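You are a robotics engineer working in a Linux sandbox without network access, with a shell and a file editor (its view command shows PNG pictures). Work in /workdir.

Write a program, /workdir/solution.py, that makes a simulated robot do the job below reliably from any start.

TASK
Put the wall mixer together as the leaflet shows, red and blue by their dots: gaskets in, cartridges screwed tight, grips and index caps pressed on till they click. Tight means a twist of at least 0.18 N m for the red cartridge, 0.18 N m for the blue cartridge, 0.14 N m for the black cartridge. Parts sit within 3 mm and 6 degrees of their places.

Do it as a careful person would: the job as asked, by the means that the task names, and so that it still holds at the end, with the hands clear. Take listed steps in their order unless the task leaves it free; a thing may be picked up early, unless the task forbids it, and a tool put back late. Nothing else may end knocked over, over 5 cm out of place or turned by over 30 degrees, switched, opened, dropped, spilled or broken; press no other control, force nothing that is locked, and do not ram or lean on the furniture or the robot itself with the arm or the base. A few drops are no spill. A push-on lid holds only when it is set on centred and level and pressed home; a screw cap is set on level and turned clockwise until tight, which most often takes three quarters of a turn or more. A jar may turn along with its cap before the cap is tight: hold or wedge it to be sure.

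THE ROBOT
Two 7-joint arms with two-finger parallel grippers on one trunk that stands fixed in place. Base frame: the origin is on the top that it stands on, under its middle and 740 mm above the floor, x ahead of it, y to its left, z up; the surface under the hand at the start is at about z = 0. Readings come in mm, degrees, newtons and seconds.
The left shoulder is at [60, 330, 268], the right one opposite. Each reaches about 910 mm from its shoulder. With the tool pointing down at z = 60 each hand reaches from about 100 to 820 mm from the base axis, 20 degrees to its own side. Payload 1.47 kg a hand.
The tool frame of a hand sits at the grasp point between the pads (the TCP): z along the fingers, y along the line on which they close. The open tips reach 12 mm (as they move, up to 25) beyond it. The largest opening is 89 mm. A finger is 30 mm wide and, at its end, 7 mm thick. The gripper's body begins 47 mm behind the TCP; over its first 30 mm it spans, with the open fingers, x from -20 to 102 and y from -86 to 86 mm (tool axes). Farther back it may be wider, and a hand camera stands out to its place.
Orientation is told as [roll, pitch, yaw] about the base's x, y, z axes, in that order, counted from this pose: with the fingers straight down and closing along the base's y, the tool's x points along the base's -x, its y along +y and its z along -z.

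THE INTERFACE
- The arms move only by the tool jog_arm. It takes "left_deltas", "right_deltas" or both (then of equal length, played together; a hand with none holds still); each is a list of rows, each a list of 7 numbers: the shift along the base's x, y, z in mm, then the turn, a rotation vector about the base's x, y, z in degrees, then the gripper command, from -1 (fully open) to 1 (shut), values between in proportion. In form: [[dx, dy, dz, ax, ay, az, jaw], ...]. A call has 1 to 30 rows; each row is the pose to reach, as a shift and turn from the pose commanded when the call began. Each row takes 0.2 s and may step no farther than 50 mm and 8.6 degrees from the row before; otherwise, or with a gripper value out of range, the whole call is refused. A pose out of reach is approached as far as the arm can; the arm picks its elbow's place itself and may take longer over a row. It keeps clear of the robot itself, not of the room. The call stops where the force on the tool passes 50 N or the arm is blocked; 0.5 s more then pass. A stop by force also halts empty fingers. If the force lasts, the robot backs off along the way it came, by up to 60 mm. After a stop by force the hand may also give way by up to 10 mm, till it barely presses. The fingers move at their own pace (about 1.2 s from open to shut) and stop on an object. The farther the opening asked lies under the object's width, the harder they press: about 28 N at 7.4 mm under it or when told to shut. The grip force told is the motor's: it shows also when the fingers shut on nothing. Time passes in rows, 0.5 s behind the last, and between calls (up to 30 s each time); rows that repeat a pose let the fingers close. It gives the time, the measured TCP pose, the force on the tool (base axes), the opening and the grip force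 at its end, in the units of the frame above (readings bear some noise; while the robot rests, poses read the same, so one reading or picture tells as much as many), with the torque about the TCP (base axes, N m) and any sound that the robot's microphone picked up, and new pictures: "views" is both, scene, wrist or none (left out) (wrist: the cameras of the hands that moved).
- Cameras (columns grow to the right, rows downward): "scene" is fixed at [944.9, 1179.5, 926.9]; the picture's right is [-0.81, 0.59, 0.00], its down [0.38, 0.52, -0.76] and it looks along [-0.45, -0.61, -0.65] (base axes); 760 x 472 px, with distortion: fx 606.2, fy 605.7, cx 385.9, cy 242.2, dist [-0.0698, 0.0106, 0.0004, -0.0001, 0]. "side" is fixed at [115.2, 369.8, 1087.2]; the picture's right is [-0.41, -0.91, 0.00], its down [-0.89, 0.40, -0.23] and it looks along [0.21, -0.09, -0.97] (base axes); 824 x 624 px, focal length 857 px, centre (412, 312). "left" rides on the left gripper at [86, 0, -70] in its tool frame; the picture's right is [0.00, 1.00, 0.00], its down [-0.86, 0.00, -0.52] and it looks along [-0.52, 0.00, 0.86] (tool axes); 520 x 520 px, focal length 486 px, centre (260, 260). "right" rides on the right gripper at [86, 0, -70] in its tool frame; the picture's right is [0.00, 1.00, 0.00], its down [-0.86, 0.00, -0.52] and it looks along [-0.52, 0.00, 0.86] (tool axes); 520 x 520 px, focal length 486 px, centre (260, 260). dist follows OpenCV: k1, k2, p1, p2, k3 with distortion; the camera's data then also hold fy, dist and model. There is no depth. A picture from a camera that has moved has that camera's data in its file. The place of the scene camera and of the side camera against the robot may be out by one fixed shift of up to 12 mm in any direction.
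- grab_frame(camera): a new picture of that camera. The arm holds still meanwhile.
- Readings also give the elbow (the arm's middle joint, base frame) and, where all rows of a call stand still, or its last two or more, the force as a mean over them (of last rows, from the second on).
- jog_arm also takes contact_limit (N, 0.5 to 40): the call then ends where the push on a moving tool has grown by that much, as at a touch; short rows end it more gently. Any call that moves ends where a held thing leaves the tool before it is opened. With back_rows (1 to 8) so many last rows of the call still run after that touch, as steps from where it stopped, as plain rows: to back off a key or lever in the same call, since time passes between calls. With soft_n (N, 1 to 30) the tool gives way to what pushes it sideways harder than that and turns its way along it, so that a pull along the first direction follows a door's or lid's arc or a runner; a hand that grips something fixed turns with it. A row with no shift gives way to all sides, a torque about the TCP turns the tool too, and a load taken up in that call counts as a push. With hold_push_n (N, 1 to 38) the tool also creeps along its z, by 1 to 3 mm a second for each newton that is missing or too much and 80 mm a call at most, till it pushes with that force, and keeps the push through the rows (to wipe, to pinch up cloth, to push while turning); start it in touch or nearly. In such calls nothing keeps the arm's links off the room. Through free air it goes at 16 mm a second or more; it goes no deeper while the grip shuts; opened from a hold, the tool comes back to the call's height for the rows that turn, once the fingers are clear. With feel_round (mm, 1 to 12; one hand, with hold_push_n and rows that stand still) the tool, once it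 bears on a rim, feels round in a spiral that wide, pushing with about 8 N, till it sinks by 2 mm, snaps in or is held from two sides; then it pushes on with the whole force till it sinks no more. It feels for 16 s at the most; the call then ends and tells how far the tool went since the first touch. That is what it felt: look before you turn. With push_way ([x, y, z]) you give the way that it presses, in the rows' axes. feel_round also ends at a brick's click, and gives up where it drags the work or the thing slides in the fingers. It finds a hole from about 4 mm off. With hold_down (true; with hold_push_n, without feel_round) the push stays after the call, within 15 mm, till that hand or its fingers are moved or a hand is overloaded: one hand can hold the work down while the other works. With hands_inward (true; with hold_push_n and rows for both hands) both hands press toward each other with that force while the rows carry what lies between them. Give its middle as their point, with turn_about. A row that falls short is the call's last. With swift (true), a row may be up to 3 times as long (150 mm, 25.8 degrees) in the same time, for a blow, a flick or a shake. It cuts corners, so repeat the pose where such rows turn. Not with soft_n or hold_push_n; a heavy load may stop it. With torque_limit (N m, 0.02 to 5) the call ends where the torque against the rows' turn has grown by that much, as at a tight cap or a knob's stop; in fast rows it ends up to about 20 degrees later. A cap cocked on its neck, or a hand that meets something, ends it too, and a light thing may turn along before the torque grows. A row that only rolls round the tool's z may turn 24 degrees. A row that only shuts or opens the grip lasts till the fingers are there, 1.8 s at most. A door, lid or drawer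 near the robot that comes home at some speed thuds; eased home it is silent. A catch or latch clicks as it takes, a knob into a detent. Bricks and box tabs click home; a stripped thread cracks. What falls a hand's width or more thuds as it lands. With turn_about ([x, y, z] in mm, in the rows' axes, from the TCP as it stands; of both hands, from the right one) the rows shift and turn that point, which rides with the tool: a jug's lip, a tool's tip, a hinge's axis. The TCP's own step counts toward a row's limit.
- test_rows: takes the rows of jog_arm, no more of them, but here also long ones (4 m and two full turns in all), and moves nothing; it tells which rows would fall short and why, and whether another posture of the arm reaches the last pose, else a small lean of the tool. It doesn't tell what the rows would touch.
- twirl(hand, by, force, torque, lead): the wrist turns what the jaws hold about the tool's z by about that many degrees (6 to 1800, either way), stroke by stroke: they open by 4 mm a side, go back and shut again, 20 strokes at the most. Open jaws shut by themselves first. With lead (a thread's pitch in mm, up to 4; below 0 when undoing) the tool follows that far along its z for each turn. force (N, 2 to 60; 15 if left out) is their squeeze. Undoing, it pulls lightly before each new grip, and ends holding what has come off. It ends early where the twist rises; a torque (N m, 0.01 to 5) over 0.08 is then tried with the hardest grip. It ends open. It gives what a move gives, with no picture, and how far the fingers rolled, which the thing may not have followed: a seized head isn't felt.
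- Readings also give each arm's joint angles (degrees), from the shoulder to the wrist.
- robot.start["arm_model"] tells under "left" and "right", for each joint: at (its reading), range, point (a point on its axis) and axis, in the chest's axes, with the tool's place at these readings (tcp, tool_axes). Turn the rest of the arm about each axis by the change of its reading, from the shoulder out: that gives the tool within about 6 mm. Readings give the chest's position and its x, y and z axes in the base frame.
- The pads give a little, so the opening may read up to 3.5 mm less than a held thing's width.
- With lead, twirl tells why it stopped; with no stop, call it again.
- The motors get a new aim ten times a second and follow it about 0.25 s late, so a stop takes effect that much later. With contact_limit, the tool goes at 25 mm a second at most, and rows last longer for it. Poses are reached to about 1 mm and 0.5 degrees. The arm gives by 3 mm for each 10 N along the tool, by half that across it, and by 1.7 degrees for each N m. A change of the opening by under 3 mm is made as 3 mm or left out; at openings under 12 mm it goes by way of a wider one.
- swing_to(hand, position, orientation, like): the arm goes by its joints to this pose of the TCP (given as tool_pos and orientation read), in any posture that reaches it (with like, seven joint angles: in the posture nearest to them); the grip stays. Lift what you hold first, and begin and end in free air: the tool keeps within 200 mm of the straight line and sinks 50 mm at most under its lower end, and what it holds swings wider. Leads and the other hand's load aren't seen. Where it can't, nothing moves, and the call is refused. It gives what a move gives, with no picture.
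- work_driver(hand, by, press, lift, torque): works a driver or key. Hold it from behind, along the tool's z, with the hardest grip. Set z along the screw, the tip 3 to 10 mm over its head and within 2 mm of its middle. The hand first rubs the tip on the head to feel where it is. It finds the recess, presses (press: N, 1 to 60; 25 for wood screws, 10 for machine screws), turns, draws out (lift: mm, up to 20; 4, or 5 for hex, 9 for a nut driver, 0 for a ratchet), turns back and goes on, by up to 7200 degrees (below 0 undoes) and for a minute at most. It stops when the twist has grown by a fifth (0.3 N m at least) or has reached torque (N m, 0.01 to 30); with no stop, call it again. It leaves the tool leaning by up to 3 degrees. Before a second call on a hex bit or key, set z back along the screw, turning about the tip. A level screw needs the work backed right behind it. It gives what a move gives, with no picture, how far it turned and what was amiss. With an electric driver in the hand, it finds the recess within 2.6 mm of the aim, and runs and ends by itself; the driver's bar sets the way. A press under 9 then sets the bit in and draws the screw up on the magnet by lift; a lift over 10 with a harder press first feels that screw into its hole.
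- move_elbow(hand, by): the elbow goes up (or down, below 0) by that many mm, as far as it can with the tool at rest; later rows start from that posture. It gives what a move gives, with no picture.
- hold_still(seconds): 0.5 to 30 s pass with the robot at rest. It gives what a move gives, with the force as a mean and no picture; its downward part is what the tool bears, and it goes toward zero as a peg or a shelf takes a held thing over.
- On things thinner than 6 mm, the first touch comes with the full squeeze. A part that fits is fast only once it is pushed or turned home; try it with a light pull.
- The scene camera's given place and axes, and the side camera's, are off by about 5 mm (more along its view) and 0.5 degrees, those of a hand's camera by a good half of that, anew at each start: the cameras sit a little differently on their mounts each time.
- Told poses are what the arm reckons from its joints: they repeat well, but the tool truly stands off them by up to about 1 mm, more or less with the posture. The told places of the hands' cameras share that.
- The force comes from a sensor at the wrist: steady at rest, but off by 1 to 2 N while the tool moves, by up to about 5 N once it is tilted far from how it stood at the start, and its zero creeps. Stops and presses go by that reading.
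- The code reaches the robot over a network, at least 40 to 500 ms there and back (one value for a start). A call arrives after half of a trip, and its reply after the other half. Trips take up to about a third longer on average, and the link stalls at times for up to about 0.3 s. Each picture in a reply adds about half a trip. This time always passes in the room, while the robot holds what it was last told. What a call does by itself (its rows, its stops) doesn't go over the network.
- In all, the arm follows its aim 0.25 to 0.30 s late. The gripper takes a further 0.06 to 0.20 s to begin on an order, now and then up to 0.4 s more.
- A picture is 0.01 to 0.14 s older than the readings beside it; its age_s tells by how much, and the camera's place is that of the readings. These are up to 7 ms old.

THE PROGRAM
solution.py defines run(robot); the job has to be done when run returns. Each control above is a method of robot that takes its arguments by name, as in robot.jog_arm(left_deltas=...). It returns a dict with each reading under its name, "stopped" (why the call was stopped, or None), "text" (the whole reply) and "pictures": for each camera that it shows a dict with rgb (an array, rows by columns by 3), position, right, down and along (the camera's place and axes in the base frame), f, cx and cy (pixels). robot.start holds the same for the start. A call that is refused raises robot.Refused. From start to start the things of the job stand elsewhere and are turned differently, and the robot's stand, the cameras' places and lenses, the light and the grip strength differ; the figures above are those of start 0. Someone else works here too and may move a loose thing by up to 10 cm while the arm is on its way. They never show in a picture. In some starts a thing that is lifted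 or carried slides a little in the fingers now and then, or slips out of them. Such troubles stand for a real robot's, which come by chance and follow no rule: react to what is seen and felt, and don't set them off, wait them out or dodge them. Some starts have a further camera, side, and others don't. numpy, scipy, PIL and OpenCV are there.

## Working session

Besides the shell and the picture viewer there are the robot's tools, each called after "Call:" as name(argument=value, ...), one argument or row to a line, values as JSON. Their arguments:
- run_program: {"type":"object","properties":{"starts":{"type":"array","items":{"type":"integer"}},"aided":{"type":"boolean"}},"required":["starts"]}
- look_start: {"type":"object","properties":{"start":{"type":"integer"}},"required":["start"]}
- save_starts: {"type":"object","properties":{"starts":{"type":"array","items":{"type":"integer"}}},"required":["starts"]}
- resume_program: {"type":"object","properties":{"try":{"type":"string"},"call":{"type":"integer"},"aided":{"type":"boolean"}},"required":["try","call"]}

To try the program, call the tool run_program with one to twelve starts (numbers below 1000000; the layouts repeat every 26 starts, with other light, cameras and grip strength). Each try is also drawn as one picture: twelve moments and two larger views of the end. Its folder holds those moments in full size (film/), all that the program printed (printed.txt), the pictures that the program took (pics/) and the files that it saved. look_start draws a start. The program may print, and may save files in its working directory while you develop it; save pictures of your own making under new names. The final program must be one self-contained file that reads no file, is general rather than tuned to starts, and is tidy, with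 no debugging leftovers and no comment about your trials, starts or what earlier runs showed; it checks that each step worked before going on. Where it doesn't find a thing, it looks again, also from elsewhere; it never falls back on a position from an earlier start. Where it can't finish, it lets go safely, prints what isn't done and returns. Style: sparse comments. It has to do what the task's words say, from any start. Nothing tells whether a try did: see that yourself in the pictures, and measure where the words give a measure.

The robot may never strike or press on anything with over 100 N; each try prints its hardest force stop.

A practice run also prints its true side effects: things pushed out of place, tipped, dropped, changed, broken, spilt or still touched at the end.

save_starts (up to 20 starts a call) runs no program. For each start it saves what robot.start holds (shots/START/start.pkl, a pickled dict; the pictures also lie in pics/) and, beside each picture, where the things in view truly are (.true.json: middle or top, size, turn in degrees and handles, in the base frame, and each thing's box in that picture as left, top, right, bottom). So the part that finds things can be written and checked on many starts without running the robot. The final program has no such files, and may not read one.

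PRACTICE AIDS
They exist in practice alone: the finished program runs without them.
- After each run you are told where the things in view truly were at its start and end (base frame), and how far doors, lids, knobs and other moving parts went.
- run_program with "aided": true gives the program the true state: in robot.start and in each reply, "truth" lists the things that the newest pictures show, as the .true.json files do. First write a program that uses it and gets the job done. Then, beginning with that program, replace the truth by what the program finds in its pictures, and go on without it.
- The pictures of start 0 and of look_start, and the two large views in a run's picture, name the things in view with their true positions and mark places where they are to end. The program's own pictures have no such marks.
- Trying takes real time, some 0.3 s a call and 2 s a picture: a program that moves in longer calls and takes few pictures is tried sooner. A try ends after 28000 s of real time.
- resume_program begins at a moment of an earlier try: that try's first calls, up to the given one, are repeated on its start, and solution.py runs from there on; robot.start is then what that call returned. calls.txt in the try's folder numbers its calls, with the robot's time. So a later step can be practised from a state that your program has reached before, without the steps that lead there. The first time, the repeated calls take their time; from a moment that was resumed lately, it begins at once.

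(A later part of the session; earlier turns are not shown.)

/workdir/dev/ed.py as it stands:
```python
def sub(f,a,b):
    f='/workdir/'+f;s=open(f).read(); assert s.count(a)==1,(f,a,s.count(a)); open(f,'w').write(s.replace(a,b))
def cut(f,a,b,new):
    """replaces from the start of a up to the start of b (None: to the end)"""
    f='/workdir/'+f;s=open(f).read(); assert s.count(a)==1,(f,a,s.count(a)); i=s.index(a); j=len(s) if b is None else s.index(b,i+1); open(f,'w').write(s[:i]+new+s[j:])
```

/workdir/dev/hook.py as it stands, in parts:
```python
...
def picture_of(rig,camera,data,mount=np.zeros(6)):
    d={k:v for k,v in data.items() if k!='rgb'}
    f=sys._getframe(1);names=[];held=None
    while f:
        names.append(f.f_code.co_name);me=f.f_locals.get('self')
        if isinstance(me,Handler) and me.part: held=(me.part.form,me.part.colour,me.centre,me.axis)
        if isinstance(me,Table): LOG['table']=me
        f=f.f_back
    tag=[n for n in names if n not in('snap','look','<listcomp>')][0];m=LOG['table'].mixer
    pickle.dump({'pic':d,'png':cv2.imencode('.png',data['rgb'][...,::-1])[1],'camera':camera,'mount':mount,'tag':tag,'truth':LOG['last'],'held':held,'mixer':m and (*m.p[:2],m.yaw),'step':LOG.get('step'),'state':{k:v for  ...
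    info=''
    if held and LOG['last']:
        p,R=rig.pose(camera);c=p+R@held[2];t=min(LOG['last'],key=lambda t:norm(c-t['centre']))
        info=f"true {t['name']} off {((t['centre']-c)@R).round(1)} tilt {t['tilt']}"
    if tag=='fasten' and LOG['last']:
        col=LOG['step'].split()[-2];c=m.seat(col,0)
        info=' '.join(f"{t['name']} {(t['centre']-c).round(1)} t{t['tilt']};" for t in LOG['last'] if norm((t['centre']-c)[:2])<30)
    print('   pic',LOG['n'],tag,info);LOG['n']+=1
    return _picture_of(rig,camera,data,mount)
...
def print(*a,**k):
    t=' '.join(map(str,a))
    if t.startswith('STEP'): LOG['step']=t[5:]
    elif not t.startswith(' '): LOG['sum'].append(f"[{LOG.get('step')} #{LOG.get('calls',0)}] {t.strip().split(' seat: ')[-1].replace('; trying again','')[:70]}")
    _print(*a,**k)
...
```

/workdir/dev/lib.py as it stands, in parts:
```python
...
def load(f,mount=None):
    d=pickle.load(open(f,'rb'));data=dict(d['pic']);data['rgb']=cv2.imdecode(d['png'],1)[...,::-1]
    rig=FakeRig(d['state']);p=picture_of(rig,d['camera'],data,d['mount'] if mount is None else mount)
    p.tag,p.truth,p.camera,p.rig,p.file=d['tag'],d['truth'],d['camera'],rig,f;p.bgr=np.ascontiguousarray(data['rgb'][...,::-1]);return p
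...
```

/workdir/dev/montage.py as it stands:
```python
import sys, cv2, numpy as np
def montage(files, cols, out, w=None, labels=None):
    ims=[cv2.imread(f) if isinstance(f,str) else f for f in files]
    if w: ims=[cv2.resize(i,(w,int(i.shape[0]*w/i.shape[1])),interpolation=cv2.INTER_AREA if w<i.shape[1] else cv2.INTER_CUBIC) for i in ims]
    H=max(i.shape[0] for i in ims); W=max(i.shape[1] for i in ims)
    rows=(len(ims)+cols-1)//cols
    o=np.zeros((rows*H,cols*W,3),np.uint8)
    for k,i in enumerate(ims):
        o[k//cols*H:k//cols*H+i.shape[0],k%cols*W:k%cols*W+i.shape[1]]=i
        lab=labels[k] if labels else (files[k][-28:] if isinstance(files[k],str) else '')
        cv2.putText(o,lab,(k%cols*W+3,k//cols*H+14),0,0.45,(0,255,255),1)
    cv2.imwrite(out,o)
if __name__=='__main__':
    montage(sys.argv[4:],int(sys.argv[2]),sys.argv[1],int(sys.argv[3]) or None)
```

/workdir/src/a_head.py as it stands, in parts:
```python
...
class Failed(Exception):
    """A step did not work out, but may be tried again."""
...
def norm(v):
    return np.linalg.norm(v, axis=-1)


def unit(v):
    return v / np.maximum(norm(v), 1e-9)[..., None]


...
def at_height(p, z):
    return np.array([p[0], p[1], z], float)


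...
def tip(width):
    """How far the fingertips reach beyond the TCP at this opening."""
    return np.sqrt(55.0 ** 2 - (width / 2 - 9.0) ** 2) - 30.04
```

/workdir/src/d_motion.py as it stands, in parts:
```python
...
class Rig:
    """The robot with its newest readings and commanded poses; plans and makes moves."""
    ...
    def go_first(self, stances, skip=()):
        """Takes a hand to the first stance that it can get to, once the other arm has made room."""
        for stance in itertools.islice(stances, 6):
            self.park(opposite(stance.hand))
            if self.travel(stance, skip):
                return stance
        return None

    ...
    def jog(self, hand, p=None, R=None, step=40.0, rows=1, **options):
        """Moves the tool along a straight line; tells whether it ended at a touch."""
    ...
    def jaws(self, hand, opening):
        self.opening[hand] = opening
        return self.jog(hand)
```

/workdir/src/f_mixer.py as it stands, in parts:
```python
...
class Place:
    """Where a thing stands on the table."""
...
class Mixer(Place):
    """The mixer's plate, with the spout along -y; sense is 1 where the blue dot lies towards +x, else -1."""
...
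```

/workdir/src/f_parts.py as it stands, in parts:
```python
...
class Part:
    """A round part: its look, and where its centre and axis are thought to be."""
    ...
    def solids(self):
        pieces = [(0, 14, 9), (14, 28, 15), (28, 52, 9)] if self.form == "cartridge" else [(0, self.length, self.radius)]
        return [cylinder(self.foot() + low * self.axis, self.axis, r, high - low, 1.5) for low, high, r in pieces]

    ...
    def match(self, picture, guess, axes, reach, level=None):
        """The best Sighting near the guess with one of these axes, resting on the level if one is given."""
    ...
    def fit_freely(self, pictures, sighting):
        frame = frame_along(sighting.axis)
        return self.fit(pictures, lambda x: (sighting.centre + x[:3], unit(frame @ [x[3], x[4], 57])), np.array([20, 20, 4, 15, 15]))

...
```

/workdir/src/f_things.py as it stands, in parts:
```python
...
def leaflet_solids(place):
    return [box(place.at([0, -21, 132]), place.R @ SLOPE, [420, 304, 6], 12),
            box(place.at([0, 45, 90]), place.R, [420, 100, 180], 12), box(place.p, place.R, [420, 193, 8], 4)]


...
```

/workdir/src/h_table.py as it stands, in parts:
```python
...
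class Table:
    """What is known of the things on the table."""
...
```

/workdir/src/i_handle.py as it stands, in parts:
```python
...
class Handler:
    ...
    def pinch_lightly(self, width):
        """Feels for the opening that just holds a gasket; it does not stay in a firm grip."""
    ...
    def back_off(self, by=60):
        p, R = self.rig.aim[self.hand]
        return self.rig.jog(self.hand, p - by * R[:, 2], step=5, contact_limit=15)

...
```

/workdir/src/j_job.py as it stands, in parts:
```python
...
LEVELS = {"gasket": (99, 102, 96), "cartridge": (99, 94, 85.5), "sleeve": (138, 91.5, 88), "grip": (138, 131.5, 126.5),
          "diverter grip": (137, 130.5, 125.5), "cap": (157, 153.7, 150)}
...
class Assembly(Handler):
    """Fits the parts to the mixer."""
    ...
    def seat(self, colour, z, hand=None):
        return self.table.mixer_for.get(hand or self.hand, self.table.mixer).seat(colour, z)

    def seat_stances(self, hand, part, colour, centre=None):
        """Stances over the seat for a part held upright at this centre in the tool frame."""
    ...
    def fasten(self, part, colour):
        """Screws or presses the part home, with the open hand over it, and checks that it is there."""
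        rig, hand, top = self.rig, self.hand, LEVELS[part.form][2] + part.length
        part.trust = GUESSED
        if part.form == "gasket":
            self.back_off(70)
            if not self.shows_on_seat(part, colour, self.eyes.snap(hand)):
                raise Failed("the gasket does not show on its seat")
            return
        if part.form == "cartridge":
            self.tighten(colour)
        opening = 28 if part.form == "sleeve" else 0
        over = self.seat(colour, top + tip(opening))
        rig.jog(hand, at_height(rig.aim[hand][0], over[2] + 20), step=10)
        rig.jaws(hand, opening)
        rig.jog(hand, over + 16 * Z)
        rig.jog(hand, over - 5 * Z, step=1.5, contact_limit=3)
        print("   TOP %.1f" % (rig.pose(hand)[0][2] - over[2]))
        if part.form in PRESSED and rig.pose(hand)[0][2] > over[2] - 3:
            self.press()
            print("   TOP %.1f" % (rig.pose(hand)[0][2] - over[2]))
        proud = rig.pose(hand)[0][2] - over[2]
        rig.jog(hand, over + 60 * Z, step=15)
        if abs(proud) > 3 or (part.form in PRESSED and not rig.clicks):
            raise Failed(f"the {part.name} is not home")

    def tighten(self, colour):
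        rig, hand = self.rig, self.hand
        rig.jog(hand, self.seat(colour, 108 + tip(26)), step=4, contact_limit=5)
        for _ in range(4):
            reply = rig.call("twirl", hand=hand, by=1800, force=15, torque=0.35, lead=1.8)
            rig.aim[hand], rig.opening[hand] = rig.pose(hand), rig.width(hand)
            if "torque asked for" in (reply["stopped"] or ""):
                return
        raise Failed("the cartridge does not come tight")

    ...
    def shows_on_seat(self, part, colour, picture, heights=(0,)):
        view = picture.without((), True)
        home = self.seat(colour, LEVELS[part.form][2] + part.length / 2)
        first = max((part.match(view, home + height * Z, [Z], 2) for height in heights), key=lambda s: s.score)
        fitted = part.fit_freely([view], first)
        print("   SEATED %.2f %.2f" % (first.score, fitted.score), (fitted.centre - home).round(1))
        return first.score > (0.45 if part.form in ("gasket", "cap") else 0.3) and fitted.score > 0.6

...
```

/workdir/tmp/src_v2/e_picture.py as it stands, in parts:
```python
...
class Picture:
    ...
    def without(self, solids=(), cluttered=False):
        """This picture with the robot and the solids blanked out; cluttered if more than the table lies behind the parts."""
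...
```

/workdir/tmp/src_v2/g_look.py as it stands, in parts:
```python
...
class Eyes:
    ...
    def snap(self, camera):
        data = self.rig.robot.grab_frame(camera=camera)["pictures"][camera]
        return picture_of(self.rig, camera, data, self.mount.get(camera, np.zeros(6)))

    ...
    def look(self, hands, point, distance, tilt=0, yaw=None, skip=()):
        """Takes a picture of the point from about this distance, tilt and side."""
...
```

```bash
cd /workdir && grep -h -B1 "SEATED" runs/03[248]*/printed.txt | grep -v "^--" | paste - - | sed 's/  */ /g' | cut -c1-150
```

```text
 pic 23 fasten fibre gasket [-0.8 -0.3 98. ] t0;	 SEATED 0.77 0.87 [-1.5 0.2 -1.6]
 pic 27 fasten fibre gasket [-1.6 -0.3 98. ] t0;	 SEATED 0.74 0.88 [-1.5 -0.5 -0.7]
 pic 19 fasten fibre gasket [ 1.2 -0.1 98. ] t0;	 SEATED 0.73 0.89 [-0.4 -0. 1.8]
 pic 28 fasten fibre gasket [ 0.6 -0.3 98. ] t0;	 SEATED 0.71 0.87 [ 0.8 -0.8 -1. ]
 pic 19 fasten fibre gasket [ 0.9 -0.9 98. ] t0;	 SEATED 0.68 0.91 [-0.1 -0.8 0.6]
 pic 23 fasten fibre gasket [ 0. 0.1 100. ] t6;	 SEATED 0.72 0.86 [0.2 0.2 2.8]
 pic 23 fasten fibre gasket [-0.1 0.6 98. ] t0;	 SEATED 0.74 0.87 [-0.1 -0.1 0.1]
 pic 27 fasten fibre gasket [ 0.4 -0.3 98. ] t0;	 SEATED 0.77 0.94 [ 0.4 -0.1 0.7]
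 pic 20 fasten fibre gasket [ 0.3 0.2 98. ] t0;	 SEATED 0.79 0.92 [ 0.8 -0.8 2. ]
 pic 24 fasten fibre gasket [ 0.5 -0.4 98. ] t0;	 SEATED 0.72 0.97 [-0.4 -0.8 2.6]
 pic 19 fasten fibre gasket [-0.1 1.1 98. ] t0;	 SEATED 0.74 0.87 [-0.3 0.4 -0.3]
 pic 23 fasten fibre gasket [ 0. 0.1 98. ] t0;	 SEATED 0.74 0.94 [-0.1 0.7 1.6]
 pic 18 fasten fibre gasket [ 0.4 0.2 98. ] t0;	 SEATED 0.73 0.91 [ 1.7 -0.8 2.4]
 pic 22 fasten fibre gasket [-0.4 -0.3 98. ] t0;	 SEATED 0.71 0.95 [-0.8 -0.2 1.7]
 pic 19 fasten fibre gasket [ 0.2 -0.3 98. ] t0;	 SEATED 0.78 0.79 [-0. 0.4 -0. ]
 pic 27 fasten fibre gasket [ 0.7 -0.4 98. ] t0;	 SEATED 0.72 0.93 [2.7 1.1 4.7]
 pic 20 fasten fibre gasket [ 0.2 0.1 98. ] t0;	 SEATED 0.77 0.93 [ 0.5 -0.1 0.1]
 pic 24 fasten fibre gasket [ 0.2 -0.3 98. ] t0;	 SEATED 0.69 0.87 [ 0.5 -0.2 -0. ]
 pic 19 fasten fibre gasket [ -0.1 0.5 100. ] t6;	 SEATED 0.67 0.79 [-0.6 -3.5 7.9]
 pic 23 fasten fibre gasket [-0.8 -0.2 98. ] t0;	 SEATED 0.72 0.86 [-1. -0.3 1.6]
 pic 19 fasten fibre gasket [ 0.1 -0.8 98. ] t0;	 SEATED 0.73 0.89 [ 0.2 -0.2 0.5]
 pic 23 fasten fibre gasket [ 0.2 -0.3 98. ] t0;	 SEATED 0.73 0.84 [ 0.7 0.4 -0.4]
 pic 24 fasten fibre gasket [ 0.8 0.3 98. ] t0;	 SEATED 0.71 0.85 [-1.1 0.9 2.6]
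 pic 28 recover 	 SEATED 0.05 0.75 [-0.5 1.1 -1.9]
 pic 64 fasten fibre gasket [ 0.9 0.3 98. ] t0;	 SEATED 0.71 0.97 [0.2 0.9 0.9]
 pic 19 fasten fibre gasket [-0.3 0.2 98. ] t0;	 SEATED 0.74 0.86 [ 0.7 -1. 2.2]
 pic 23 fasten fibre gasket [-0.1 0.5 98. ] t0;	 SEATED 0.76 0.79 [ 0.2 -0.1 0.2]
 pic 19 fasten fibre gasket [-0.2 0.4 99. ] t5;	 SEATED 0.73 0.85 [ 0.1 -0.4 2.9]
 pic 23 fasten fibre gasket [ 0.2 0.6 100. ] t5;	 SEATED 0.70 0.72 [-0.2 1.5 -3.7]
 pic 19 fasten fibre gasket [ 0. 0.2 98. ] t0;	 SEATED 0.71 0.88 [ 0.8 0.7 -1.5]
 pic 23 fasten fibre gasket [ 0.2 -0.4 98. ] t0;	 SEATED 0.73 0.94 [-0.5 -0.7 1. ]
 pic 19 fasten fibre gasket [-1. -0.1 98. ] t0;	 SEATED 0.74 0.90 [-0.8 0.1 -1.5]
 pic 23 fasten fibre gasket [ 0.9 -0.1 98. ] t0;	 SEATED 0.74 0.88 [ 0.3 -0.4 -0.6]
 pic 19 fasten fibre gasket [-0.4 -0.2 98. ] t0;	 SEATED 0.77 0.88 [0.4 0. 0.3]
 pic 23 fasten fibre gasket [-0.2 0.2 98. ] t0;	 SEATED 0.74 0.87 [-0.1 -0.7 1.6]
 pic 19 fasten fibre gasket [-0.1 -0.7 98. ] t0;	 SEATED 0.75 0.91 [ 0.1 -0.5 0.9]
 pic 23 fasten fibre gasket [ 0.1 0.7 98. ] t0;	 SEATED 0.69 0.83 [ 0.2 -0.2 1.5]
 pic 19 fasten fibre gasket [-0.1 -0.3 98. ] t0;	 SEATED 0.72 0.82 [0.1 0.1 0.9]
 pic 23 fasten fibre gasket [ 4.7 -0.3 100. ] t10;	 SEATED 0.53 0.75 [-1.2 -1. -3. ]
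 pic 18 fasten fibre gasket [-0.3 0.5 98. ] t0;	 SEATED 0.77 0.90 [-1.4 0.3 -2.6]
 pic 22 fasten fibre gasket [ 0.1 -0.3 98. ] t0;	 SEATED 0.75 0.92 [ 0.8 -0.7 2.1]
```

```bash
cd /workdir && cat dev/pics.py; ./py dev/pics.py 3 520 038_start27:19,22,23; grep -h -A4 "FOOT" runs/03[248]*/printed.txt | grep -B1 "let_go gasket" | grep FOOT | awk '{printf "%s ",$2}'
```

```text
from lib import *
fs=[]
for a in sys.argv[3:]:
    d,ns=a.split(':');d=glob.glob('runs/*'+d)[0];fs+=[f'{d}/x_{int(n):03d}.pkl' for n in ns.split(',')]
D=[pickle.load(open(f,'rb')) for f in fs]
montage([cv2.imdecode(x['png'],1) for x in D],int(sys.argv[1]),'/workdir/tmp/m.png',int(sys.argv[2]),[f[5:-4]+' '+str(x['tag']) for f,x in zip(fs,D)])
98.1 99.2 98.3 99.2 98.0 98.5 98.2 98.2 98.0 98.8 98.6 97.7 98.2 99.5 98.9 98.1 98.6 98.9 96.7 98.2 98.3 98.8 96.6 98.0 98.6 98.7 98.4 98.4 98.5 98.6 98.7 98.8 98.7 98.1 98.7 98.7 98.8 99.4 97.5 98.8 
```

View /workdir/tmp/m.png

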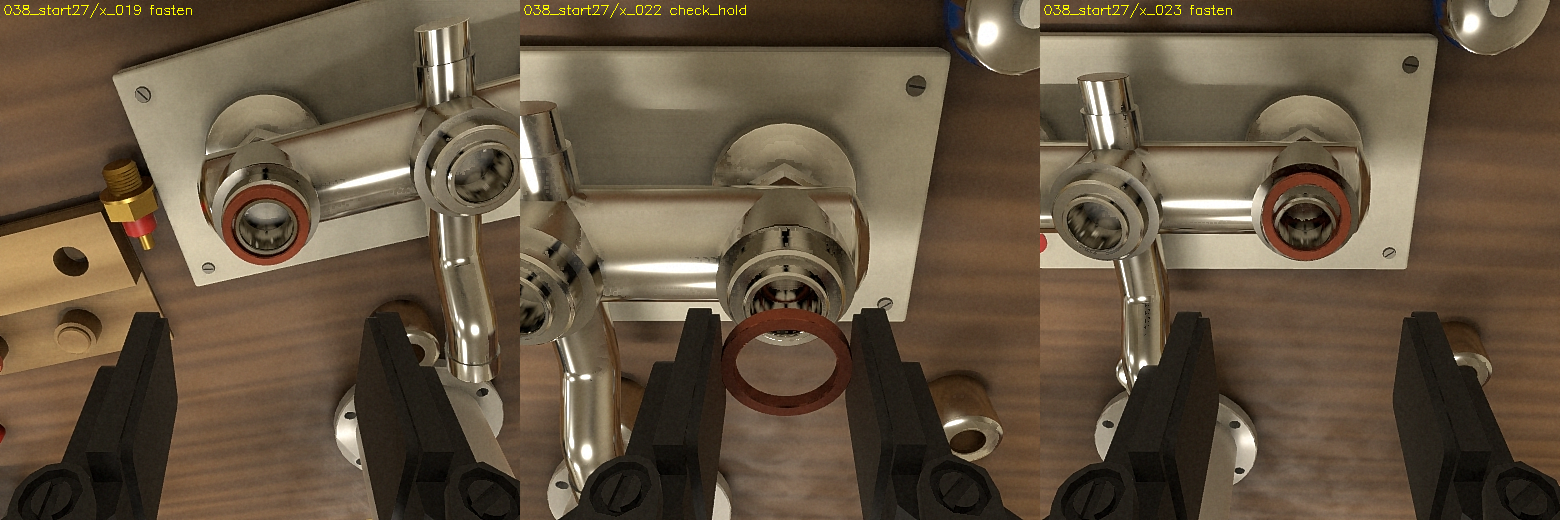

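```bash
cd /workdir && cat dev/e22.py; cat dev/lib.py; ls dev; ./py - <<'EOF'
import pickle
d=pickle.load(open('/workdir/runs/038_start27/x_023.pkl','rb'));print(d['mount'],d['mixer'])
EOF
dev/show 038_start27 'STEP cartridge blue 2' 'STEP cartridge blue 4' 330 | tail -16
```

```text
def run(robot):
    parts=[Part("gasket")];rig=Rig(robot);T=Table(rig,parts);LOG['table']=T;rng=np.random.default_rng(1)
    truth=robot.start['truth'];G=[t for t in truth if 'gasket' in t['name']][0];g=np.array(G['centre'])
    h=min(HANDS,key=lambda h:norm(rig.arms[h].shoulder-g));o=opposite(h)
    for k in HANDS: rig.jog(k,at_height(rig.aim[k][0],420))
    rig.space.floor=280;rig.choose_rest(o,np.array([g+300*Z,[400,0,300]]));rig.park(o);rig.space.floor=60
    others=np.array([t['centre'] for t in truth]);c=g*[1,1,0]+grid(np.arange(-200,201,20),np.arange(-200,201,20),[0])
    sh=rig.arms[h].shoulder;c=c[(np.abs(norm((c-sh)[:,:2])-430)<90)&(c[:,0]>220)&(c[:,1]>g[1])];spot=c[norm(c[:,None]-others).min(1).clip(0,130).argmax()]
    R=pointing(G['yaw']-90+np.arange(12)*180);s=rig.go_first(sorted(rig.postures(h,np.tile(g+110*Z,(12,1)),R,np.zeros(12),rig.shape(h)),key=lambda s:s.cost+abs(s.q[6])));R0=s.R
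    def F():
        f=[rig.squeeze(h)]
        for _ in range(2): rig.call('hold_still',seconds=0.5);f.append(rig.squeeze(h))
        return np.mean(f)
    Q=OPEN/255
    def pinch(mode):
        seq=[]
        if mode=='C': rig.jaws(h,29.5);seq.append(rig.squeeze(h));rig.jaws(h,36)
        w=91*Q
        for _ in range(8):
            rig.jaws(h,w);seq.append(rig.squeeze(h))
            if seq[-1]>(0.35 if mode=='A' else 1.7): break
            rig.jaws(h,36);w-=Q
        if seq[-1]>1.7: rig.jaws(h,36);w+=Q;rig.jaws(h,w)
        return seq,round(w/Q),F()
    def where():
        ts=[t for t in robot.grab_frame(camera=h)['truth'] if 'gasket' in t['name']]
        return min(ts,key=lambda t:norm(t['centre']-rig.pose(h)[0]))
    rig.jaws(h,42);rig.jog(h,g+20.5*Z,step=10);pinch('B');rig.jog(h,g+70*Z,step=5);rig.jog(h,spot+90*Z,step=15);rig.jog(h,spot+35*Z,step=8);rig.jog(h,spot+15*Z,step=.7,contact_limit=3);z0=rig.aim[h][0][2];rig.jaws(h,44);rig.jog(h,spot+50*Z)
    t=where()
    g=np.array(t['centre'])
    def show(tag):
        t=where();p,R=rig.pose(h);_print(tag,rig.width(h),rig.squeeze(h),rig.now[h+'_ft_force'][2],((t['centre']-p)@R).round(),t['centre'][2],t['tilt'],t['size'])
    rig.jog(h,at_height(g,z0),step=3)
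    for w in (31.3,30,28,25,20):
        rig.jaws(h,w);show(f'table {w}');rig.jaws(h,40)
    show('open')
    g=np.array([t for t in truth if 'gasket' in t['name']][1]['centre']);rig.jog(h,at_height(spot,90));rig.jog(h,at_height(g,90))
    p=g+(tip(31.6)-9)*Z;rig.jog(h,p,step=6,contact_limit=5);rig.jaws(h,29);show('peg')
    for k in range(1,6):
        try: rig.jog(h,p+2*k*Z)
        except Slipped: _print('slipped')
        show(f'peg up {2*k}')
LOG={}
_print=print
import glob,pickle,sys,time,json,os
from montage import montage
for _f in sorted(glob.glob('/workdir/src/*.py')): exec(compile(open(_f).read(),_f,'exec'))
np.set_printoptions(precision=2,suppress=True,linewidth=170)
class Fake:
    class Refused(Exception): pass
    def __init__(s,n): s.start=pickle.load(open(f'/workdir/shots/{n}/start.pkl','rb'))
class FakeRig(Rig):
    def __init__(s,state):
        s.now=state
        if not hasattr(FakeRig,'A'): FakeRig.A=Rig(Fake(0)).arms
        s.arms=FakeRig.A;s.space=Space(s.arms.values())
def load(f,mount=None):
    d=pickle.load(open(f,'rb'));data=dict(d['pic']);data['rgb']=cv2.imdecode(d['png'],1)[...,::-1]
    rig=FakeRig(d['state']);p=picture_of(rig,d['camera'],data,d['mount'] if mount is None else mount)
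    p.tag,p.truth,p.camera,p.rig,p.file=d['tag'],d['truth'],d['camera'],rig,f;p.bgr=np.ascontiguousarray(data['rgb'][...,::-1]);return p
def tagof(f): return pickle.load(open(f,'rb'))['tag']
def dataset(tags=None,dirs=None):
    C=pickle.load(open('/workdir/tmp/cal.pkl','rb'))
    for d,(mount,m,cam) in C.items():
        if dirs and not any(d.endswith(str(x)) for x in dirs): continue
        for f in sorted(glob.glob('/workdir/'+d+'/x_*.pkl'))[4:]:
            t=tagof(f)
            if tags is None or tags(t):
                p=load(f,mount);p.mixer=Mixer(*m);p.name=d[-2:]+'/'+f[-6:-4];yield p
def part_of(name):
    w=name.split()
    if 'gasket' in name: return Part('gasket')
    if 'sleeve' in name: return Part('sleeve')
    if name.endswith('cartridge'): return Part('cartridge',w[0])
    if 'banded' in name: return Part('grip',w[0])
    if 'diverter' in name: return Part('diverter grip','black')
    if 'cap' in name: return Part('cap',w[0])
def true_pose(t):
    a=turn(Z,t['yaw'])@turn(Y,t['tilt'])@Z
    return np.array(t['centre'],float),a
def overlay(p,part,s,half=90,zoom=3):
    c=np.int32(p.project(s.centre));im=cv2.copyMakeBorder(p.bgr,half,half,half,half,0)
    c=np.clip(c,0,519);im=im[c[1]:c[1]+2*half,c[0]:c[0]+2*half];im=cv2.resize(np.uint8(np.clip(im*1.4,0,255)),None,fx=zoom,fy=zoom,interpolation=cv2.INTER_CUBIC)
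    T=lambda px:tuple(np.int32((px-c+half+.5)*zoom))
    for q in p.project(part.outline(s.centre,s.axis,p)[0]): cv2.circle(im,T(q),1,(0,255,0),-1)
    return im
def table_from(truth,mixer,rig):
    T=Table.__new__(Table);T.rig,T.mixer,T.block,T.parts=rig,mixer,None,[];S=rig.space.solids;S['mixer']=mixer.solids()
    for t in truth:
        pl=Place(*t['centre'][:2],t['yaw'])
        if 'leaflet' in t['name']: S['leaflet']=leaflet_solids(pl)
        elif 'block' in t['name']: T.block=pl;S['block']=block_solids(pl)
        elif 'elbow' in t['name']: S['clutter']=[cylinder(pl.p,Z,65,50,8)]
        else: p=part_of(t['name']);p.t=t;T.parts.append(p);T.put(p,*true_pose(t))
    return T
RUNS={0:'022_start0',**{n:f'026_start{n}' for n in range(1,9)},**{n:f'027_start{n}' for n in range(9,16)}}
def surveyed(n,run=None):
    """the Table as explore leaves it, from recorded pictures"""
    f=f'/workdir/tmp/survey_{run or n}.pkl'
    rig=Rig(Fake(n%26 if n%26<16 else 0));T=Table(rig,[Part(form, colour if form in ("cartridge", "diverter grip", "cap") else "") for form, colour in STEPS])
    if not os.path.exists(f):
        fs=sorted(glob.glob(f'/workdir/runs/{run or RUNS[n]}/x_*.pkl'))[:22]
        D=[pickle.load(open(x,'rb')) for x in fs];last=next(d for d in D if np.any(d['mount']))
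        T.mixer=Mixer(*last['mixer']);S=rig.space.solids;S['mixer']=T.mixer.solids()
        rim=load(fs[0]).without().table_points()
        pics=[load(x,last['mount']) for x,d in zip(fs,D) if d['tag']=='sweep'][:8]
        S['leaflet']=leaflet_solids(find_leaflet(T.cleared(pics),T.mixer));T.take_stock(pics)
        pickle.dump((last['mixer'],rim,S['leaflet'],(*T.block.p[:2],T.block.yaw),T.bare,[(p.centre,p.axis,p.redness) for p in T.parts]),open(f,'wb'))
    m,rim,leaf,block,T.bare,parts=pickle.load(open(f,'rb'));S=rig.space.solids
    T.mixer=Mixer(*m);T.block=Place(*block);S.update(mixer=T.mixer.solids(),leaflet=leaf,block=block_solids(T.block));rig.fence_in(rim,T.mixer)
    for p,(c,a,r) in zip(T.parts,parts):
        if c is not None: T.put(p,c,a);p.redness=r
    T.share_out(T.mixer.p, T.mixer.at(grid([-450, -225, 0, 225, 450], [-200, 100], [350])))
    return T
def goto(rig,hand,q,width=None):
    (p,),(R,)=rig.arms[hand].tool(rig.arms[hand].links(np.array([q])))
    rig.now.update({hand+'_joint angles':q,hand+'_tool_pos':p,hand+'_orientation':Rotation.from_matrix(R@DOWN).as_euler('xyz',degrees=True)});rig.aim[hand]=p,R
    if width: rig.now[hand+'_grip_width']=width
NAMES={id(FIT):'fit',id(STAND):'stand',id(LAY):'lay',id(FREE):'free',id(MOVE):'move'}
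def describe(part,plan):
    pu,s,g=plan
    return f"{s.hand[0]} {NAMES[id(pu)]} p/b {np.degrees(np.arcsin(g.R[2,:2])).round()} tilt {g.tilt} held {((part.centre-g.P)@g.R).round()} w {g.width:.0f}+{g.opening-g.width:.0f} cost {s.cost:.0f} q {s.q.round().astype(int)}"
arm.py
cal.py
crop.py
drops.py
e1.py
e10.py
e11.py
e12.py
e13.py
e14.py
e15.py
e16.py
e17.py
e18.py
e19.py
e2.py
e20.py
e21.py
e22.py
e3.py
e4.py
e5.py
e6.py
e7.py
e8.py
e9.py
ed.py
gask.py
holds.py
hook.py
layout.py
lib.py
mixdraw.py
mixpics.py
mont.py
montage.py
near.py
pics.py
pinch.py
show
swings.py
t_block.py
t_close.py
t_cls.py
t_nudge.py
t_one.py
t_plan.py
t_probe.py
t_seat.py
t_stock.py
t_stray.py
t_survey.py
t_things.py
t_tmp.py
t_tumble.py
t_why.py
track.py
vis0.py
xlib.py
[-2.14400141  1.16115031  3.21825924 -0.15808689  0.02303272 -0.02553347] (np.float64(291.7129733717573), np.float64(-349.71252099336573), np.float64(-89.95002725440628))
#229 657 j r [300.1,-427.2,145.8] [0,0,90] F [-0.2,0.5,-0.1] w 30.0 28.0 c4 
#230 660 j r [300.2,-427.4,133.7] [0,0,90] F [-0.9,-1.1,0.5] w 30.0 28.0 c3 ['stopped in row 10 (right hand): the force on the tool changed by as much as was asked']
FOOT 91.7
put let_go blue cartridge [ 300.2 -427.8  117.7] [0. 0. 1.] moved 372.6 
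#231 661 j r [300.2,-427.4,133.6] [0,0,90] F [-0.2,0.8,0.7] w 43.7 0.1  
#232 662 j r [300.0,-427.4,132.5] [0,0,90] F [0.2,0.5,0.3] w 43.7 0.0 c5 
#233 710 twirl r [300.0,-427.5,130.4] [0,0,102] q [-36,-37,15,166,11,51,47]  F [0.3,0.5,0.6] w 45.1 0.0 {'by': 1800,'force': 15,'torque': 0.35,'lead': 1.8} ['fingers rolled: 503.0','strokes: 6','stopped: the twist at the wrist rose to the torque asked for']
#234 712 j r [299.8,-427.2,181.5] [0,0,102] F [0.1,0.8,0.5] w 45.1 0.1  
#235 713 j r [299.9,-427.2,181.4] [0,0,102] F [0.2,0.8,0.7] w 0.0 22.8  
#236 714 j r [300.3,-427.1,178.2] [0,0,102] F [0.0,0.6,0.6] w 0.0 22.9  
#237 717 j r [300.2,-427.4,165.3] [0,0,102] F [-0.1,0.9,1.2] w 0.0 22.1 c3 ['stopped in row 10 (right hand): the force on the tool changed by as much as was asked']
TOP 3.6
#238 718 j r [299.8,-427.1,221.4] [0,0,102] F [0.1,0.8,0.6] w 0.0 22.6  
cartridge,blue seat: the blue cartridge is not home; trying again
STEP cartridge blue 3
#239 721 j r [300.1,-427.3,261.9] [0,0,102] F [-0.1,0.6,0.2] w 0.0 23.0 c15 
```

```bash
cd /workdir && cat > /tmp/e.py <<'EOF'
from ed import *
sub('src/j_job.py','''        if part.form == "gasket":
            self.back_off(70)
            if not self.shows_on_seat(part, colour, self.eyes.snap(hand)):
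                raise Failed("the gasket does not show on its seat")
            return
''','''        if part.form == "gasket":
            self.centre_gasket(part, colour)
            return
''')
sub('src/j_job.py','''    def tighten(self, colour):''','''    def centre_gasket(self, part, colour):
        """Checks from two sides that the gasket lies round its collar, and else shifts it there between the fingers."""
        rig, hand, home = self.rig, self.hand, self.seat(colour, LEVELS["gasket"][2] + part.length / 2)
        for _ in range(5):
            self.back_off(70)
            pictures = self.eyes.snap(hand), self.eyes.look([hand], home, 180, 45, skip=[part, "mixer"])
            views = [picture.without((), True) for picture in pictures if picture]
            first = part.match(views[-1], home, [Z], 8)
            found = part.fit_freely(views, part.fit_freely(views, first))
            off = at_height(found.centre - home, 0)
            print("   SEATED %.2f %.2f" % (first.score, found.score), (found.centre - home).round(1), found.axis.round(2))
            if first.score < 0.4:
                break
            if norm(off) < 1.5:
                return
            rig.jaws(hand, 2 * part.radius + 24)
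            stances = sorted(self.seat_stances(hand, part, colour), key=lambda s: s.cost - 100 * abs(s.R[:, 1] @ unit(off)))
            if rig.go_first(stances, [part]):
                rig.jog(hand, home + (tip(2 * part.radius) - 0.8) * Z, step=3, contact_limit=4)
                rig.jaws(hand, 2 * part.radius + 0.4)
                rig.jaws(hand, 2 * part.radius + 24)
        raise Failed("the gasket does not lie on its seat")

    def tighten(self, colour):''')
sub('dev/hook.py',"if tag=='fasten' and","if tag=='centre_gasket' and")
EOF
PYTHONPATH=dev python3 /tmp/e.py
cat > dev/e23.py <<'EOF'

def run(robot):
    part=Part("gasket");rig=Rig(robot);T=Table(rig,[part]);h='right';T.hands=[h,'left']
    T.mixer=T.mixer_for[h]=Mixer(291.713,-349.7125,-89.95);rig.space.solids['mixer']=T.mixer.solids()
    T.eyes.mount[h]=np.array([-2.144,1.161,3.218,-0.158,0.023,-0.0255]);rig.space.solids['leaflet']=leaflet_solids(Place(570,-426,-84));rig.space.floor=60
    A=Assembly(T);A.hand=h;R0=rig.aim[h][1];col='blue'
    A.centre_gasket(part,col)
    for off in ([1.2,0,0],[-1.6,0,0],[0,2,0],[2.2,0,0],[-2,-2,0],[0,-1.4,0],[3,0,0],[1.3,1.3,0],[-5,2,0]):
        print('STEP gasket blue',''.join(map(str,off)))
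        try:
            rig.jaws(h,46);c=A.seat(col,0);rig.jog(h,c+170*Z,R0);rig.jog(h,c+(96.6+tip(31.6))*Z,step=3,contact_limit=4)
            A.pinch_lightly(31.6);rig.jog(h,c+128*Z,step=2);rig.jog(h,c+128*Z+off);rig.jog(h,c+124.5*Z+off,step=.7,contact_limit=3);rig.jaws(h,46)
            A.centre_gasket(part,col)
        except Failed as e: print(e);break
EOF
./build dev/e23.py dev/hook.py
```

```text
1911 solution.py
```

Call:
resume_program(
  try="038_start27",
  call=73,
  aided=true,
)

```text
start 27: the program ran to its end; ended at 127 s after 0 calls; force stops 0; side effects: none; picture: runs/039_start27/film.png
truly, at the start (base frame, mm): fibre gasket middle [212.0, -53.0, 20.0], turned -90.0 degrees; chrome sleeve middle [156.0, -327.0, 16.0], turned 150.0 degrees; fibre gasket middle [212.0, -123.0, 20.0], turned -90.0 degrees; chrome sleeve middle [68.0, -541.0, 16.0], turned 136.0 degrees; chrome sleeve middle [157.0, -530.0, 16.0], turned -60.0 degrees; red cartridge middle [287.0, -194.0, 15.0], turned 93.0 degrees; red banded grip middle [368.0, -763.0, 15.0], turned 140.0 degrees; red index cap middle [131.0, -5.0, 5.0], turned -22.0 degrees; blue cartridge middle [447.0, -158.0, 13.0], turned 11.0 degrees; blue banded grip middle [370.0, -511.0, 15.0], turned 31.0 degrees; blue index cap middle [374.0, -20.0, 5.0], turned -100.0 degrees; black cartridge middle [353.0, -94.0, 13.0], turned -37.0 degrees; black diverter grip middle [249.0, -609.0, 14.0], turned 8.0 degrees; wall mixer leaflet middle [570.0, -426.0, 133.0], turned -84.0 degrees; cartridge block middle [238.0, -88.0, 11.0], turned -90.0 degrees; pipe elbow middle [640.0, 210.0, 24.0], turned 120.0 degrees
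truly, at the end (base frame, mm): fibre gasket middle [305.0, -428.0, 100.0], turned -86.0 degrees; chrome sleeve middle [156.0, -327.0, 16.0], turned 150.0 degrees; fibre gasket middle [300.0, -272.0, 98.0], turned -108.0 degrees; chrome sleeve middle [68.0, -541.0, 16.0], turned 136.0 degrees; chrome sleeve middle [157.0, -530.0, 16.0], turned -60.0 degrees; red cartridge middle [287.0, -194.0, 15.0], turned 93.0 degrees; red banded grip middle [368.0, -763.0, 15.0], turned 140.0 degrees; red index cap middle [131.0, -5.0, 5.0], turned -22.0 degrees; blue cartridge middle [447.0, -158.0, 13.0], turned 11.0 degrees; blue banded grip middle [370.0, -511.0, 15.0], turned 31.0 degrees; black cartridge middle [353.0, -94.0, 13.0], turned -37.0 degrees; black diverter grip middle [249.0, -609.0, 14.0], turned 8.0 degrees; wall mixer leaflet middle [570.0, -426.0, 133.0], turned -84.0 degrees; cartridge block middle [238.0, -88.0, 11.0], turned -90.0 degrees
                                                                                                                                                                                                                                                                                                                                                                                                                                                                                                                                                                                                                                                                                                                                                                                                                                                                                                                                                                                                                                                                                                                                                                                                                                                                                                                                                                                                                                                                                      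                                                                                                                                                                                                                                                                                                                                                                                                                                                                                                                                                                                                                                                                                                                                                                                                                                                                              
SUMMARY t=0 cpu=0 EXC           ~~~~^^^^^
  File "solution.py", line 1079, in __init__
    place, axes = Picture(rig.now["pictures"][HANDS[0]]).told
                          ~~~~~~~~~~~~~~~~~~~^^^^^^^^^^
KeyError: 'left'
```

```bash
cd /workdir && sed -i "s/rig=Rig(robot);T=/rig=Rig(robot);rig.now['pictures']=robot.grab_frame(camera='left')['pictures'];T=/" dev/e23.py && ./build dev/e23.py dev/hook.py
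```

```text
1911 solution.py
```

Call:
resume_program(
  try="038_start27",
  call=73,
  aided=true,
)

```text
start 27: the program ran to its end; ended at 131 s after 3 calls; force stops 0; side effects: none; picture: runs/040_start27/film.png
truly, at the start (base frame, mm): fibre gasket middle [212.0, -53.0, 20.0], turned -90.0 degrees; chrome sleeve middle [156.0, -327.0, 16.0], turned 150.0 degrees; fibre gasket middle [212.0, -123.0, 20.0], turned -90.0 degrees; chrome sleeve middle [68.0, -541.0, 16.0], turned 136.0 degrees; chrome sleeve middle [157.0, -530.0, 16.0], turned -60.0 degrees; red cartridge middle [287.0, -194.0, 15.0], turned 93.0 degrees; red banded grip middle [368.0, -763.0, 15.0], turned 140.0 degrees; red index cap middle [131.0, -5.0, 5.0], turned -22.0 degrees; blue cartridge middle [447.0, -158.0, 13.0], turned 11.0 degrees; blue banded grip middle [370.0, -511.0, 15.0], turned 31.0 degrees; blue index cap middle [374.0, -20.0, 5.0], turned -100.0 degrees; black cartridge middle [353.0, -94.0, 13.0], turned -37.0 degrees; black diverter grip middle [249.0, -609.0, 14.0], turned 8.0 degrees; wall mixer leaflet middle [570.0, -426.0, 133.0], turned -84.0 degrees; cartridge block middle [238.0, -88.0, 11.0], turned -90.0 degrees; pipe elbow middle [640.0, 210.0, 24.0], turned 120.0 degrees
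truly, at the end (base frame, mm): fibre gasket middle [305.0, -428.0, 100.0], turned -86.0 degrees; chrome sleeve middle [156.0, -327.0, 16.0], turned 150.0 degrees; fibre gasket middle [300.0, -272.0, 98.0], turned -108.0 degrees; chrome sleeve middle [68.0, -541.0, 16.0], turned 136.0 degrees; chrome sleeve middle [157.0, -530.0, 16.0], turned -60.0 degrees; red cartridge middle [287.0, -194.0, 15.0], turned 93.0 degrees; red banded grip middle [368.0, -763.0, 15.0], turned 140.0 degrees; red index cap middle [131.0, -5.0, 5.0], turned -22.0 degrees; blue cartridge middle [447.0, -158.0, 13.0], turned 11.0 degrees; blue banded grip middle [370.0, -511.0, 15.0], turned 31.0 degrees; blue index cap middle [374.0, -20.0, 5.0], turned -100.0 degrees; black cartridge middle [353.0, -94.0, 13.0], turned -37.0 degrees; black diverter grip middle [249.0, -609.0, 14.0], turned 8.0 degrees; wall mixer leaflet middle [570.0, -426.0, 133.0], turned -84.0 degrees; cartridge block middle [238.0, -88.0, 11.0], turned -90.0 degrees
                                                                                                                                                                                                                                                                                                                                                                                                                                                                                                                                                                                                                                                                                                                                                                                                                                                                                                                                                                                                                                                                                                                                                                                                                                                                                                                                                                                                                    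                                                                                                                                                                                                                                                                                                                                                                                                                                                                                                                                                                                                                                                                                                                                                                                                                                                                                                                                              
SUMMARY t=130 cpu=0 EXC re_of
    tag=[n for n in names if n not in('snap','look','<listcomp>')][0];m=LOG['table'].mixer
                                                                        ~~~^^^^^^^^^
KeyError: 'table'
```

```bash
cd /workdir && grep -v "^   #" runs/040_start27/printed.txt | cut -c1-150 | grep -v '^ *$'; dev/show 040_start27 '#1 ' 'STEP' 150
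```

```text
Traceback (most recent call last):
  File "solution.py", line 1909, in run
    try: _run(Spy(robot))
         ~~~~^^^^^^^^^^^^
  File "solution.py", line 1838, in run
    A.centre_gasket(part,col)
    ~~~~~~~~~~~~~~~^^^^^^^^^^
  File "solution.py", line 1741, in centre_gasket
    pictures = self.eyes.snap(hand), self.eyes.look([hand], home, 180, 45, skip=[part, "mixer"])
               ~~~~~~~~~~~~~~^^^^^^
  File "solution.py", line 1084, in snap
    return picture_of(self.rig, camera, data, self.mount.get(camera, np.zeros(6)))
  File "solution.py", line 1859, in picture_of
    tag=[n for n in names if n not in('snap','look','<listcomp>')][0];m=LOG['table'].mixer
                                                                        ~~~^^^^^^^^^
KeyError: 'table'
SUMMARY t=130 cpu=0 EXC re_of
    tag=[n for n in names if n not in('snap','look','<listcomp>')][0];m=LOG['table'].mixer
                                                                        ~~~^^^^^^^^^
KeyError: 'table'
```

```bash
cd /workdir && sed -i "s/h='right';T.hands/LOG['table']=T;LOG['step']='gasket blue 0';h='right';T.hands/" dev/e23.py && ./build dev/e23.py dev/hook.py
```

```text
1911 solution.py
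```

Call:
resume_program(
  try="038_start27",
  call=73,
  aided=true,
)

```text
start 27: the program ran to its end; ended at 151 s after 14 calls; force stops 0; side effects: none; picture: runs/041_start27/film.png
truly, at the start (base frame, mm): fibre gasket middle [212.0, -53.0, 20.0], turned -90.0 degrees; chrome sleeve middle [156.0, -327.0, 16.0], turned 150.0 degrees; fibre gasket middle [212.0, -123.0, 20.0], turned -90.0 degrees; chrome sleeve middle [68.0, -541.0, 16.0], turned 136.0 degrees; chrome sleeve middle [157.0, -530.0, 16.0], turned -60.0 degrees; red cartridge middle [287.0, -194.0, 15.0], turned 93.0 degrees; red banded grip middle [368.0, -763.0, 15.0], turned 140.0 degrees; red index cap middle [131.0, -5.0, 5.0], turned -22.0 degrees; blue cartridge middle [447.0, -158.0, 13.0], turned 11.0 degrees; blue banded grip middle [370.0, -511.0, 15.0], turned 31.0 degrees; blue index cap middle [374.0, -20.0, 5.0], turned -100.0 degrees; black cartridge middle [353.0, -94.0, 13.0], turned -37.0 degrees; black diverter grip middle [249.0, -609.0, 14.0], turned 8.0 degrees; wall mixer leaflet middle [570.0, -426.0, 133.0], turned -84.0 degrees; cartridge block middle [238.0, -88.0, 11.0], turned -90.0 degrees; pipe elbow middle [640.0, 210.0, 24.0], turned 120.0 degrees
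truly, at the end (base frame, mm): fibre gasket middle [320.0, -428.0, 84.0], turned -90.0 degrees; chrome sleeve middle [156.0, -327.0, 16.0], turned 150.0 degrees; fibre gasket middle [300.0, -272.0, 98.0], turned -108.0 degrees; chrome sleeve middle [68.0, -541.0, 16.0], turned 136.0 degrees; chrome sleeve middle [157.0, -530.0, 16.0], turned -60.0 degrees; red cartridge middle [287.0, -194.0, 15.0], turned 93.0 degrees; red banded grip middle [368.0, -763.0, 15.0], turned 140.0 degrees; red index cap middle [131.0, -5.0, 5.0], turned -22.0 degrees; blue cartridge middle [447.0, -158.0, 13.0], turned 11.0 degrees; blue banded grip middle [370.0, -511.0, 15.0], turned 31.0 degrees; blue index cap middle [374.0, -20.0, 5.0], turned -100.0 degrees; black cartridge middle [353.0, -94.0, 13.0], turned -37.0 degrees; black diverter grip middle [249.0, -609.0, 14.0], turned 8.0 degrees; wall mixer leaflet middle [570.0, -426.0, 133.0], turned -84.0 degrees; cartridge block middle [238.0, -88.0, 11.0], turned -90.0 degrees
                                                                                                                                                                                                                                                                                                                                                                                                                                                                                                                                                                                                                                                                                                                                                                                                                                                                                                                                                                                                                                                                                                                                                                                                                                                                                                                                                                                                                     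                                                                                                                                                                                                                                                                                                                                                                                                                                                                                                                                                                                                                                                                                                                                                                                                                                                                                                                                             
SUMMARY t=151 cpu=1 EXC art,col)
    ~~~~~~~~~~~~~~~^^^^^^^^^^
  File "solution.py", line 1757, in centre_gasket
    raise Failed("the gasket does not lie on its seat")
<run_path>.Failed: the gasket does not lie on its seat
```

```bash
cd /workdir && grep -v "^   #" runs/041_start27/printed.txt | cut -c1-150 | grep -v '^ *$'; dev/show 041_start27 '#1 ' 'STEP' 150
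```

```text
   pic 0 centre_gasket fibre gasket [  4.7  -0.3 100. ] t10;
   pic 1 centre_gasket fibre gasket [  4.7  -0.3 100. ] t10;
   SEATED 0.64 0.89 [ 4.8 -0.4  3.2] [0.37 0.08 0.93]
   pic 2 centre_gasket fibre gasket [19.7 -0.3 84. ] t80;
   pic 3 centre_gasket fibre gasket [19.7 -0.3 84. ] t80;
   SEATED 0.20 0.68 [ 3.6  3.5 -1.6] [-0.02  0.03  1.  ]
Traceback (most recent call last):
  File "solution.py", line 1909, in run
    try: _run(Spy(robot))
         ~~~~^^^^^^^^^^^^
  File "solution.py", line 1838, in run
    A.centre_gasket(part,col)
    ~~~~~~~~~~~~~~~^^^^^^^^^^
  File "solution.py", line 1757, in centre_gasket
    raise Failed("the gasket does not lie on its seat")
<run_path>.Failed: the gasket does not lie on its seat
SUMMARY t=151 cpu=1 EXC art,col)
    ~~~~~~~~~~~~~~~^^^^^^^^^^
  File "solution.py", line 1757, in centre_gasket
    raise Failed("the gasket does not lie on its seat")
<run_path>.Failed: the gasket does not lie on its seat
```

```bash
cd /workdir && grep "^   #" runs/041_start27/printed.txt | cut -c1-190; ./py dev/pics.py 4 440 041_start27:0,1,2,3
```

```text
   #2 130 jog_a r [299.6, -427.7, 190.6] [0, 0, -180] F [0.6, 0.1, 0.1] w 45.1 0.2 {'contact_limit': 15} 
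   #4 135 swing r [328.1, -379.1, 161.0] [0, 45, 60] q [18, -8, -3, 142, -30, 82, 150]  dq 3 F [0.2, 0.0, 0.1] w 45.1 0.0  
   #6 137 jog_a r [328.1, -379.2, 161.0] [0, 45, 60] F [0.0, 0.0, 0.0] w 55.1 0.0  
   #7 139 swing r [300.4, -427.9, 141.1] [0, 0, 90] q [-22, -38, 0, 165, 0, 53, 68]  dq 0 F [0.1, 0.5, 0.3] w 55.1 0.0  
   #8 142 jog_a r [300.0, -427.8, 121.7] [0, 0, 90] F [0.4, 0.3, 0.5] w 55.1 0.1 {'contact_limit': 4} 
   #9 143 jog_a r [300.3, -427.9, 122.1] [0, 0, 90] F [0.6, 0.3, 0.8] w 32.6 0.5  
   #10 144 jog_a r [300.2, -427.9, 122.0] [0, 0, 90] F [0.0, 0.2, 0.4] w 55.1 0.1  
   #11 148 jog_a r [300.6, -427.7, 191.9] [0, 0, 90] F [0.1, 0.4, -0.1] w 55.1 0.1 {'contact_limit': 15} 
   #13 151 swing r [327.9, -378.9, 160.5] [0, 45, 60] q [18, -8, -3, 143, -30, 82, 150]  dq 4 F [0.0, 0.5, 0.1] w 55.1 0.0  
```

View /workdir/tmp/m.png

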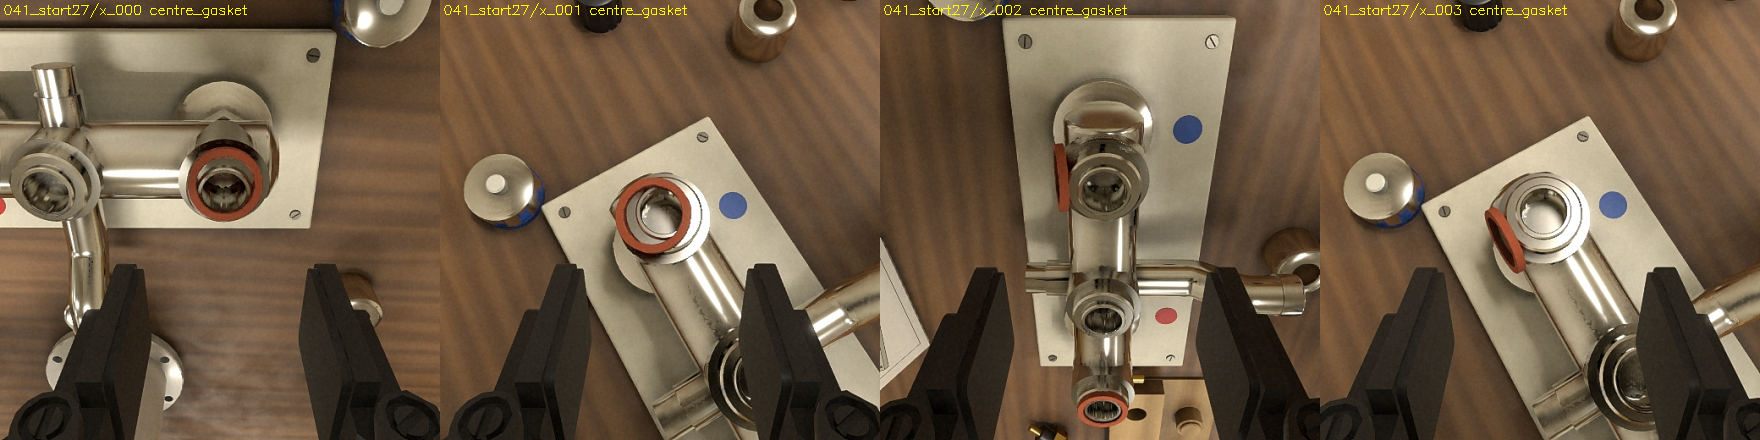

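```bash
cd /workdir && cat > /tmp/e.py <<'EOF'
from ed import *
cut('src/j_job.py','''            rig.jaws(hand, 2 * part.radius + 24)
            stances''','''        raise Failed("the gasket does not lie''','''            stances = sorted(self.seat_stances(hand, part, colour), key=lambda s: s.cost + 100 * abs(s.R[:, 1] @ unit(off)))
            if rig.go_first(stances, [part]):
                p = home + (tip(2 * part.radius) - 1.5) * Z
                rig.jog(hand, p + off + 15 * Z)
                rig.jog(hand, p + off, step=2, contact_limit=3)
                self.pinch_lightly(2 * part.radius)
                for shift in (off + 7 * Z, 7 * Z, 0):
                    rig.jog(hand, p + shift, step=1, contact_limit=3)
                rig.jaws(hand, 2 * part.radius + 14)
''')
sub('src/j_job.py','and else shifts it there between the fingers','and else lifts it there')
EOF
PYTHONPATH=dev python3 /tmp/e.py;./build dev/e23.py dev/hook.py
```

```text
1914 solution.py
```

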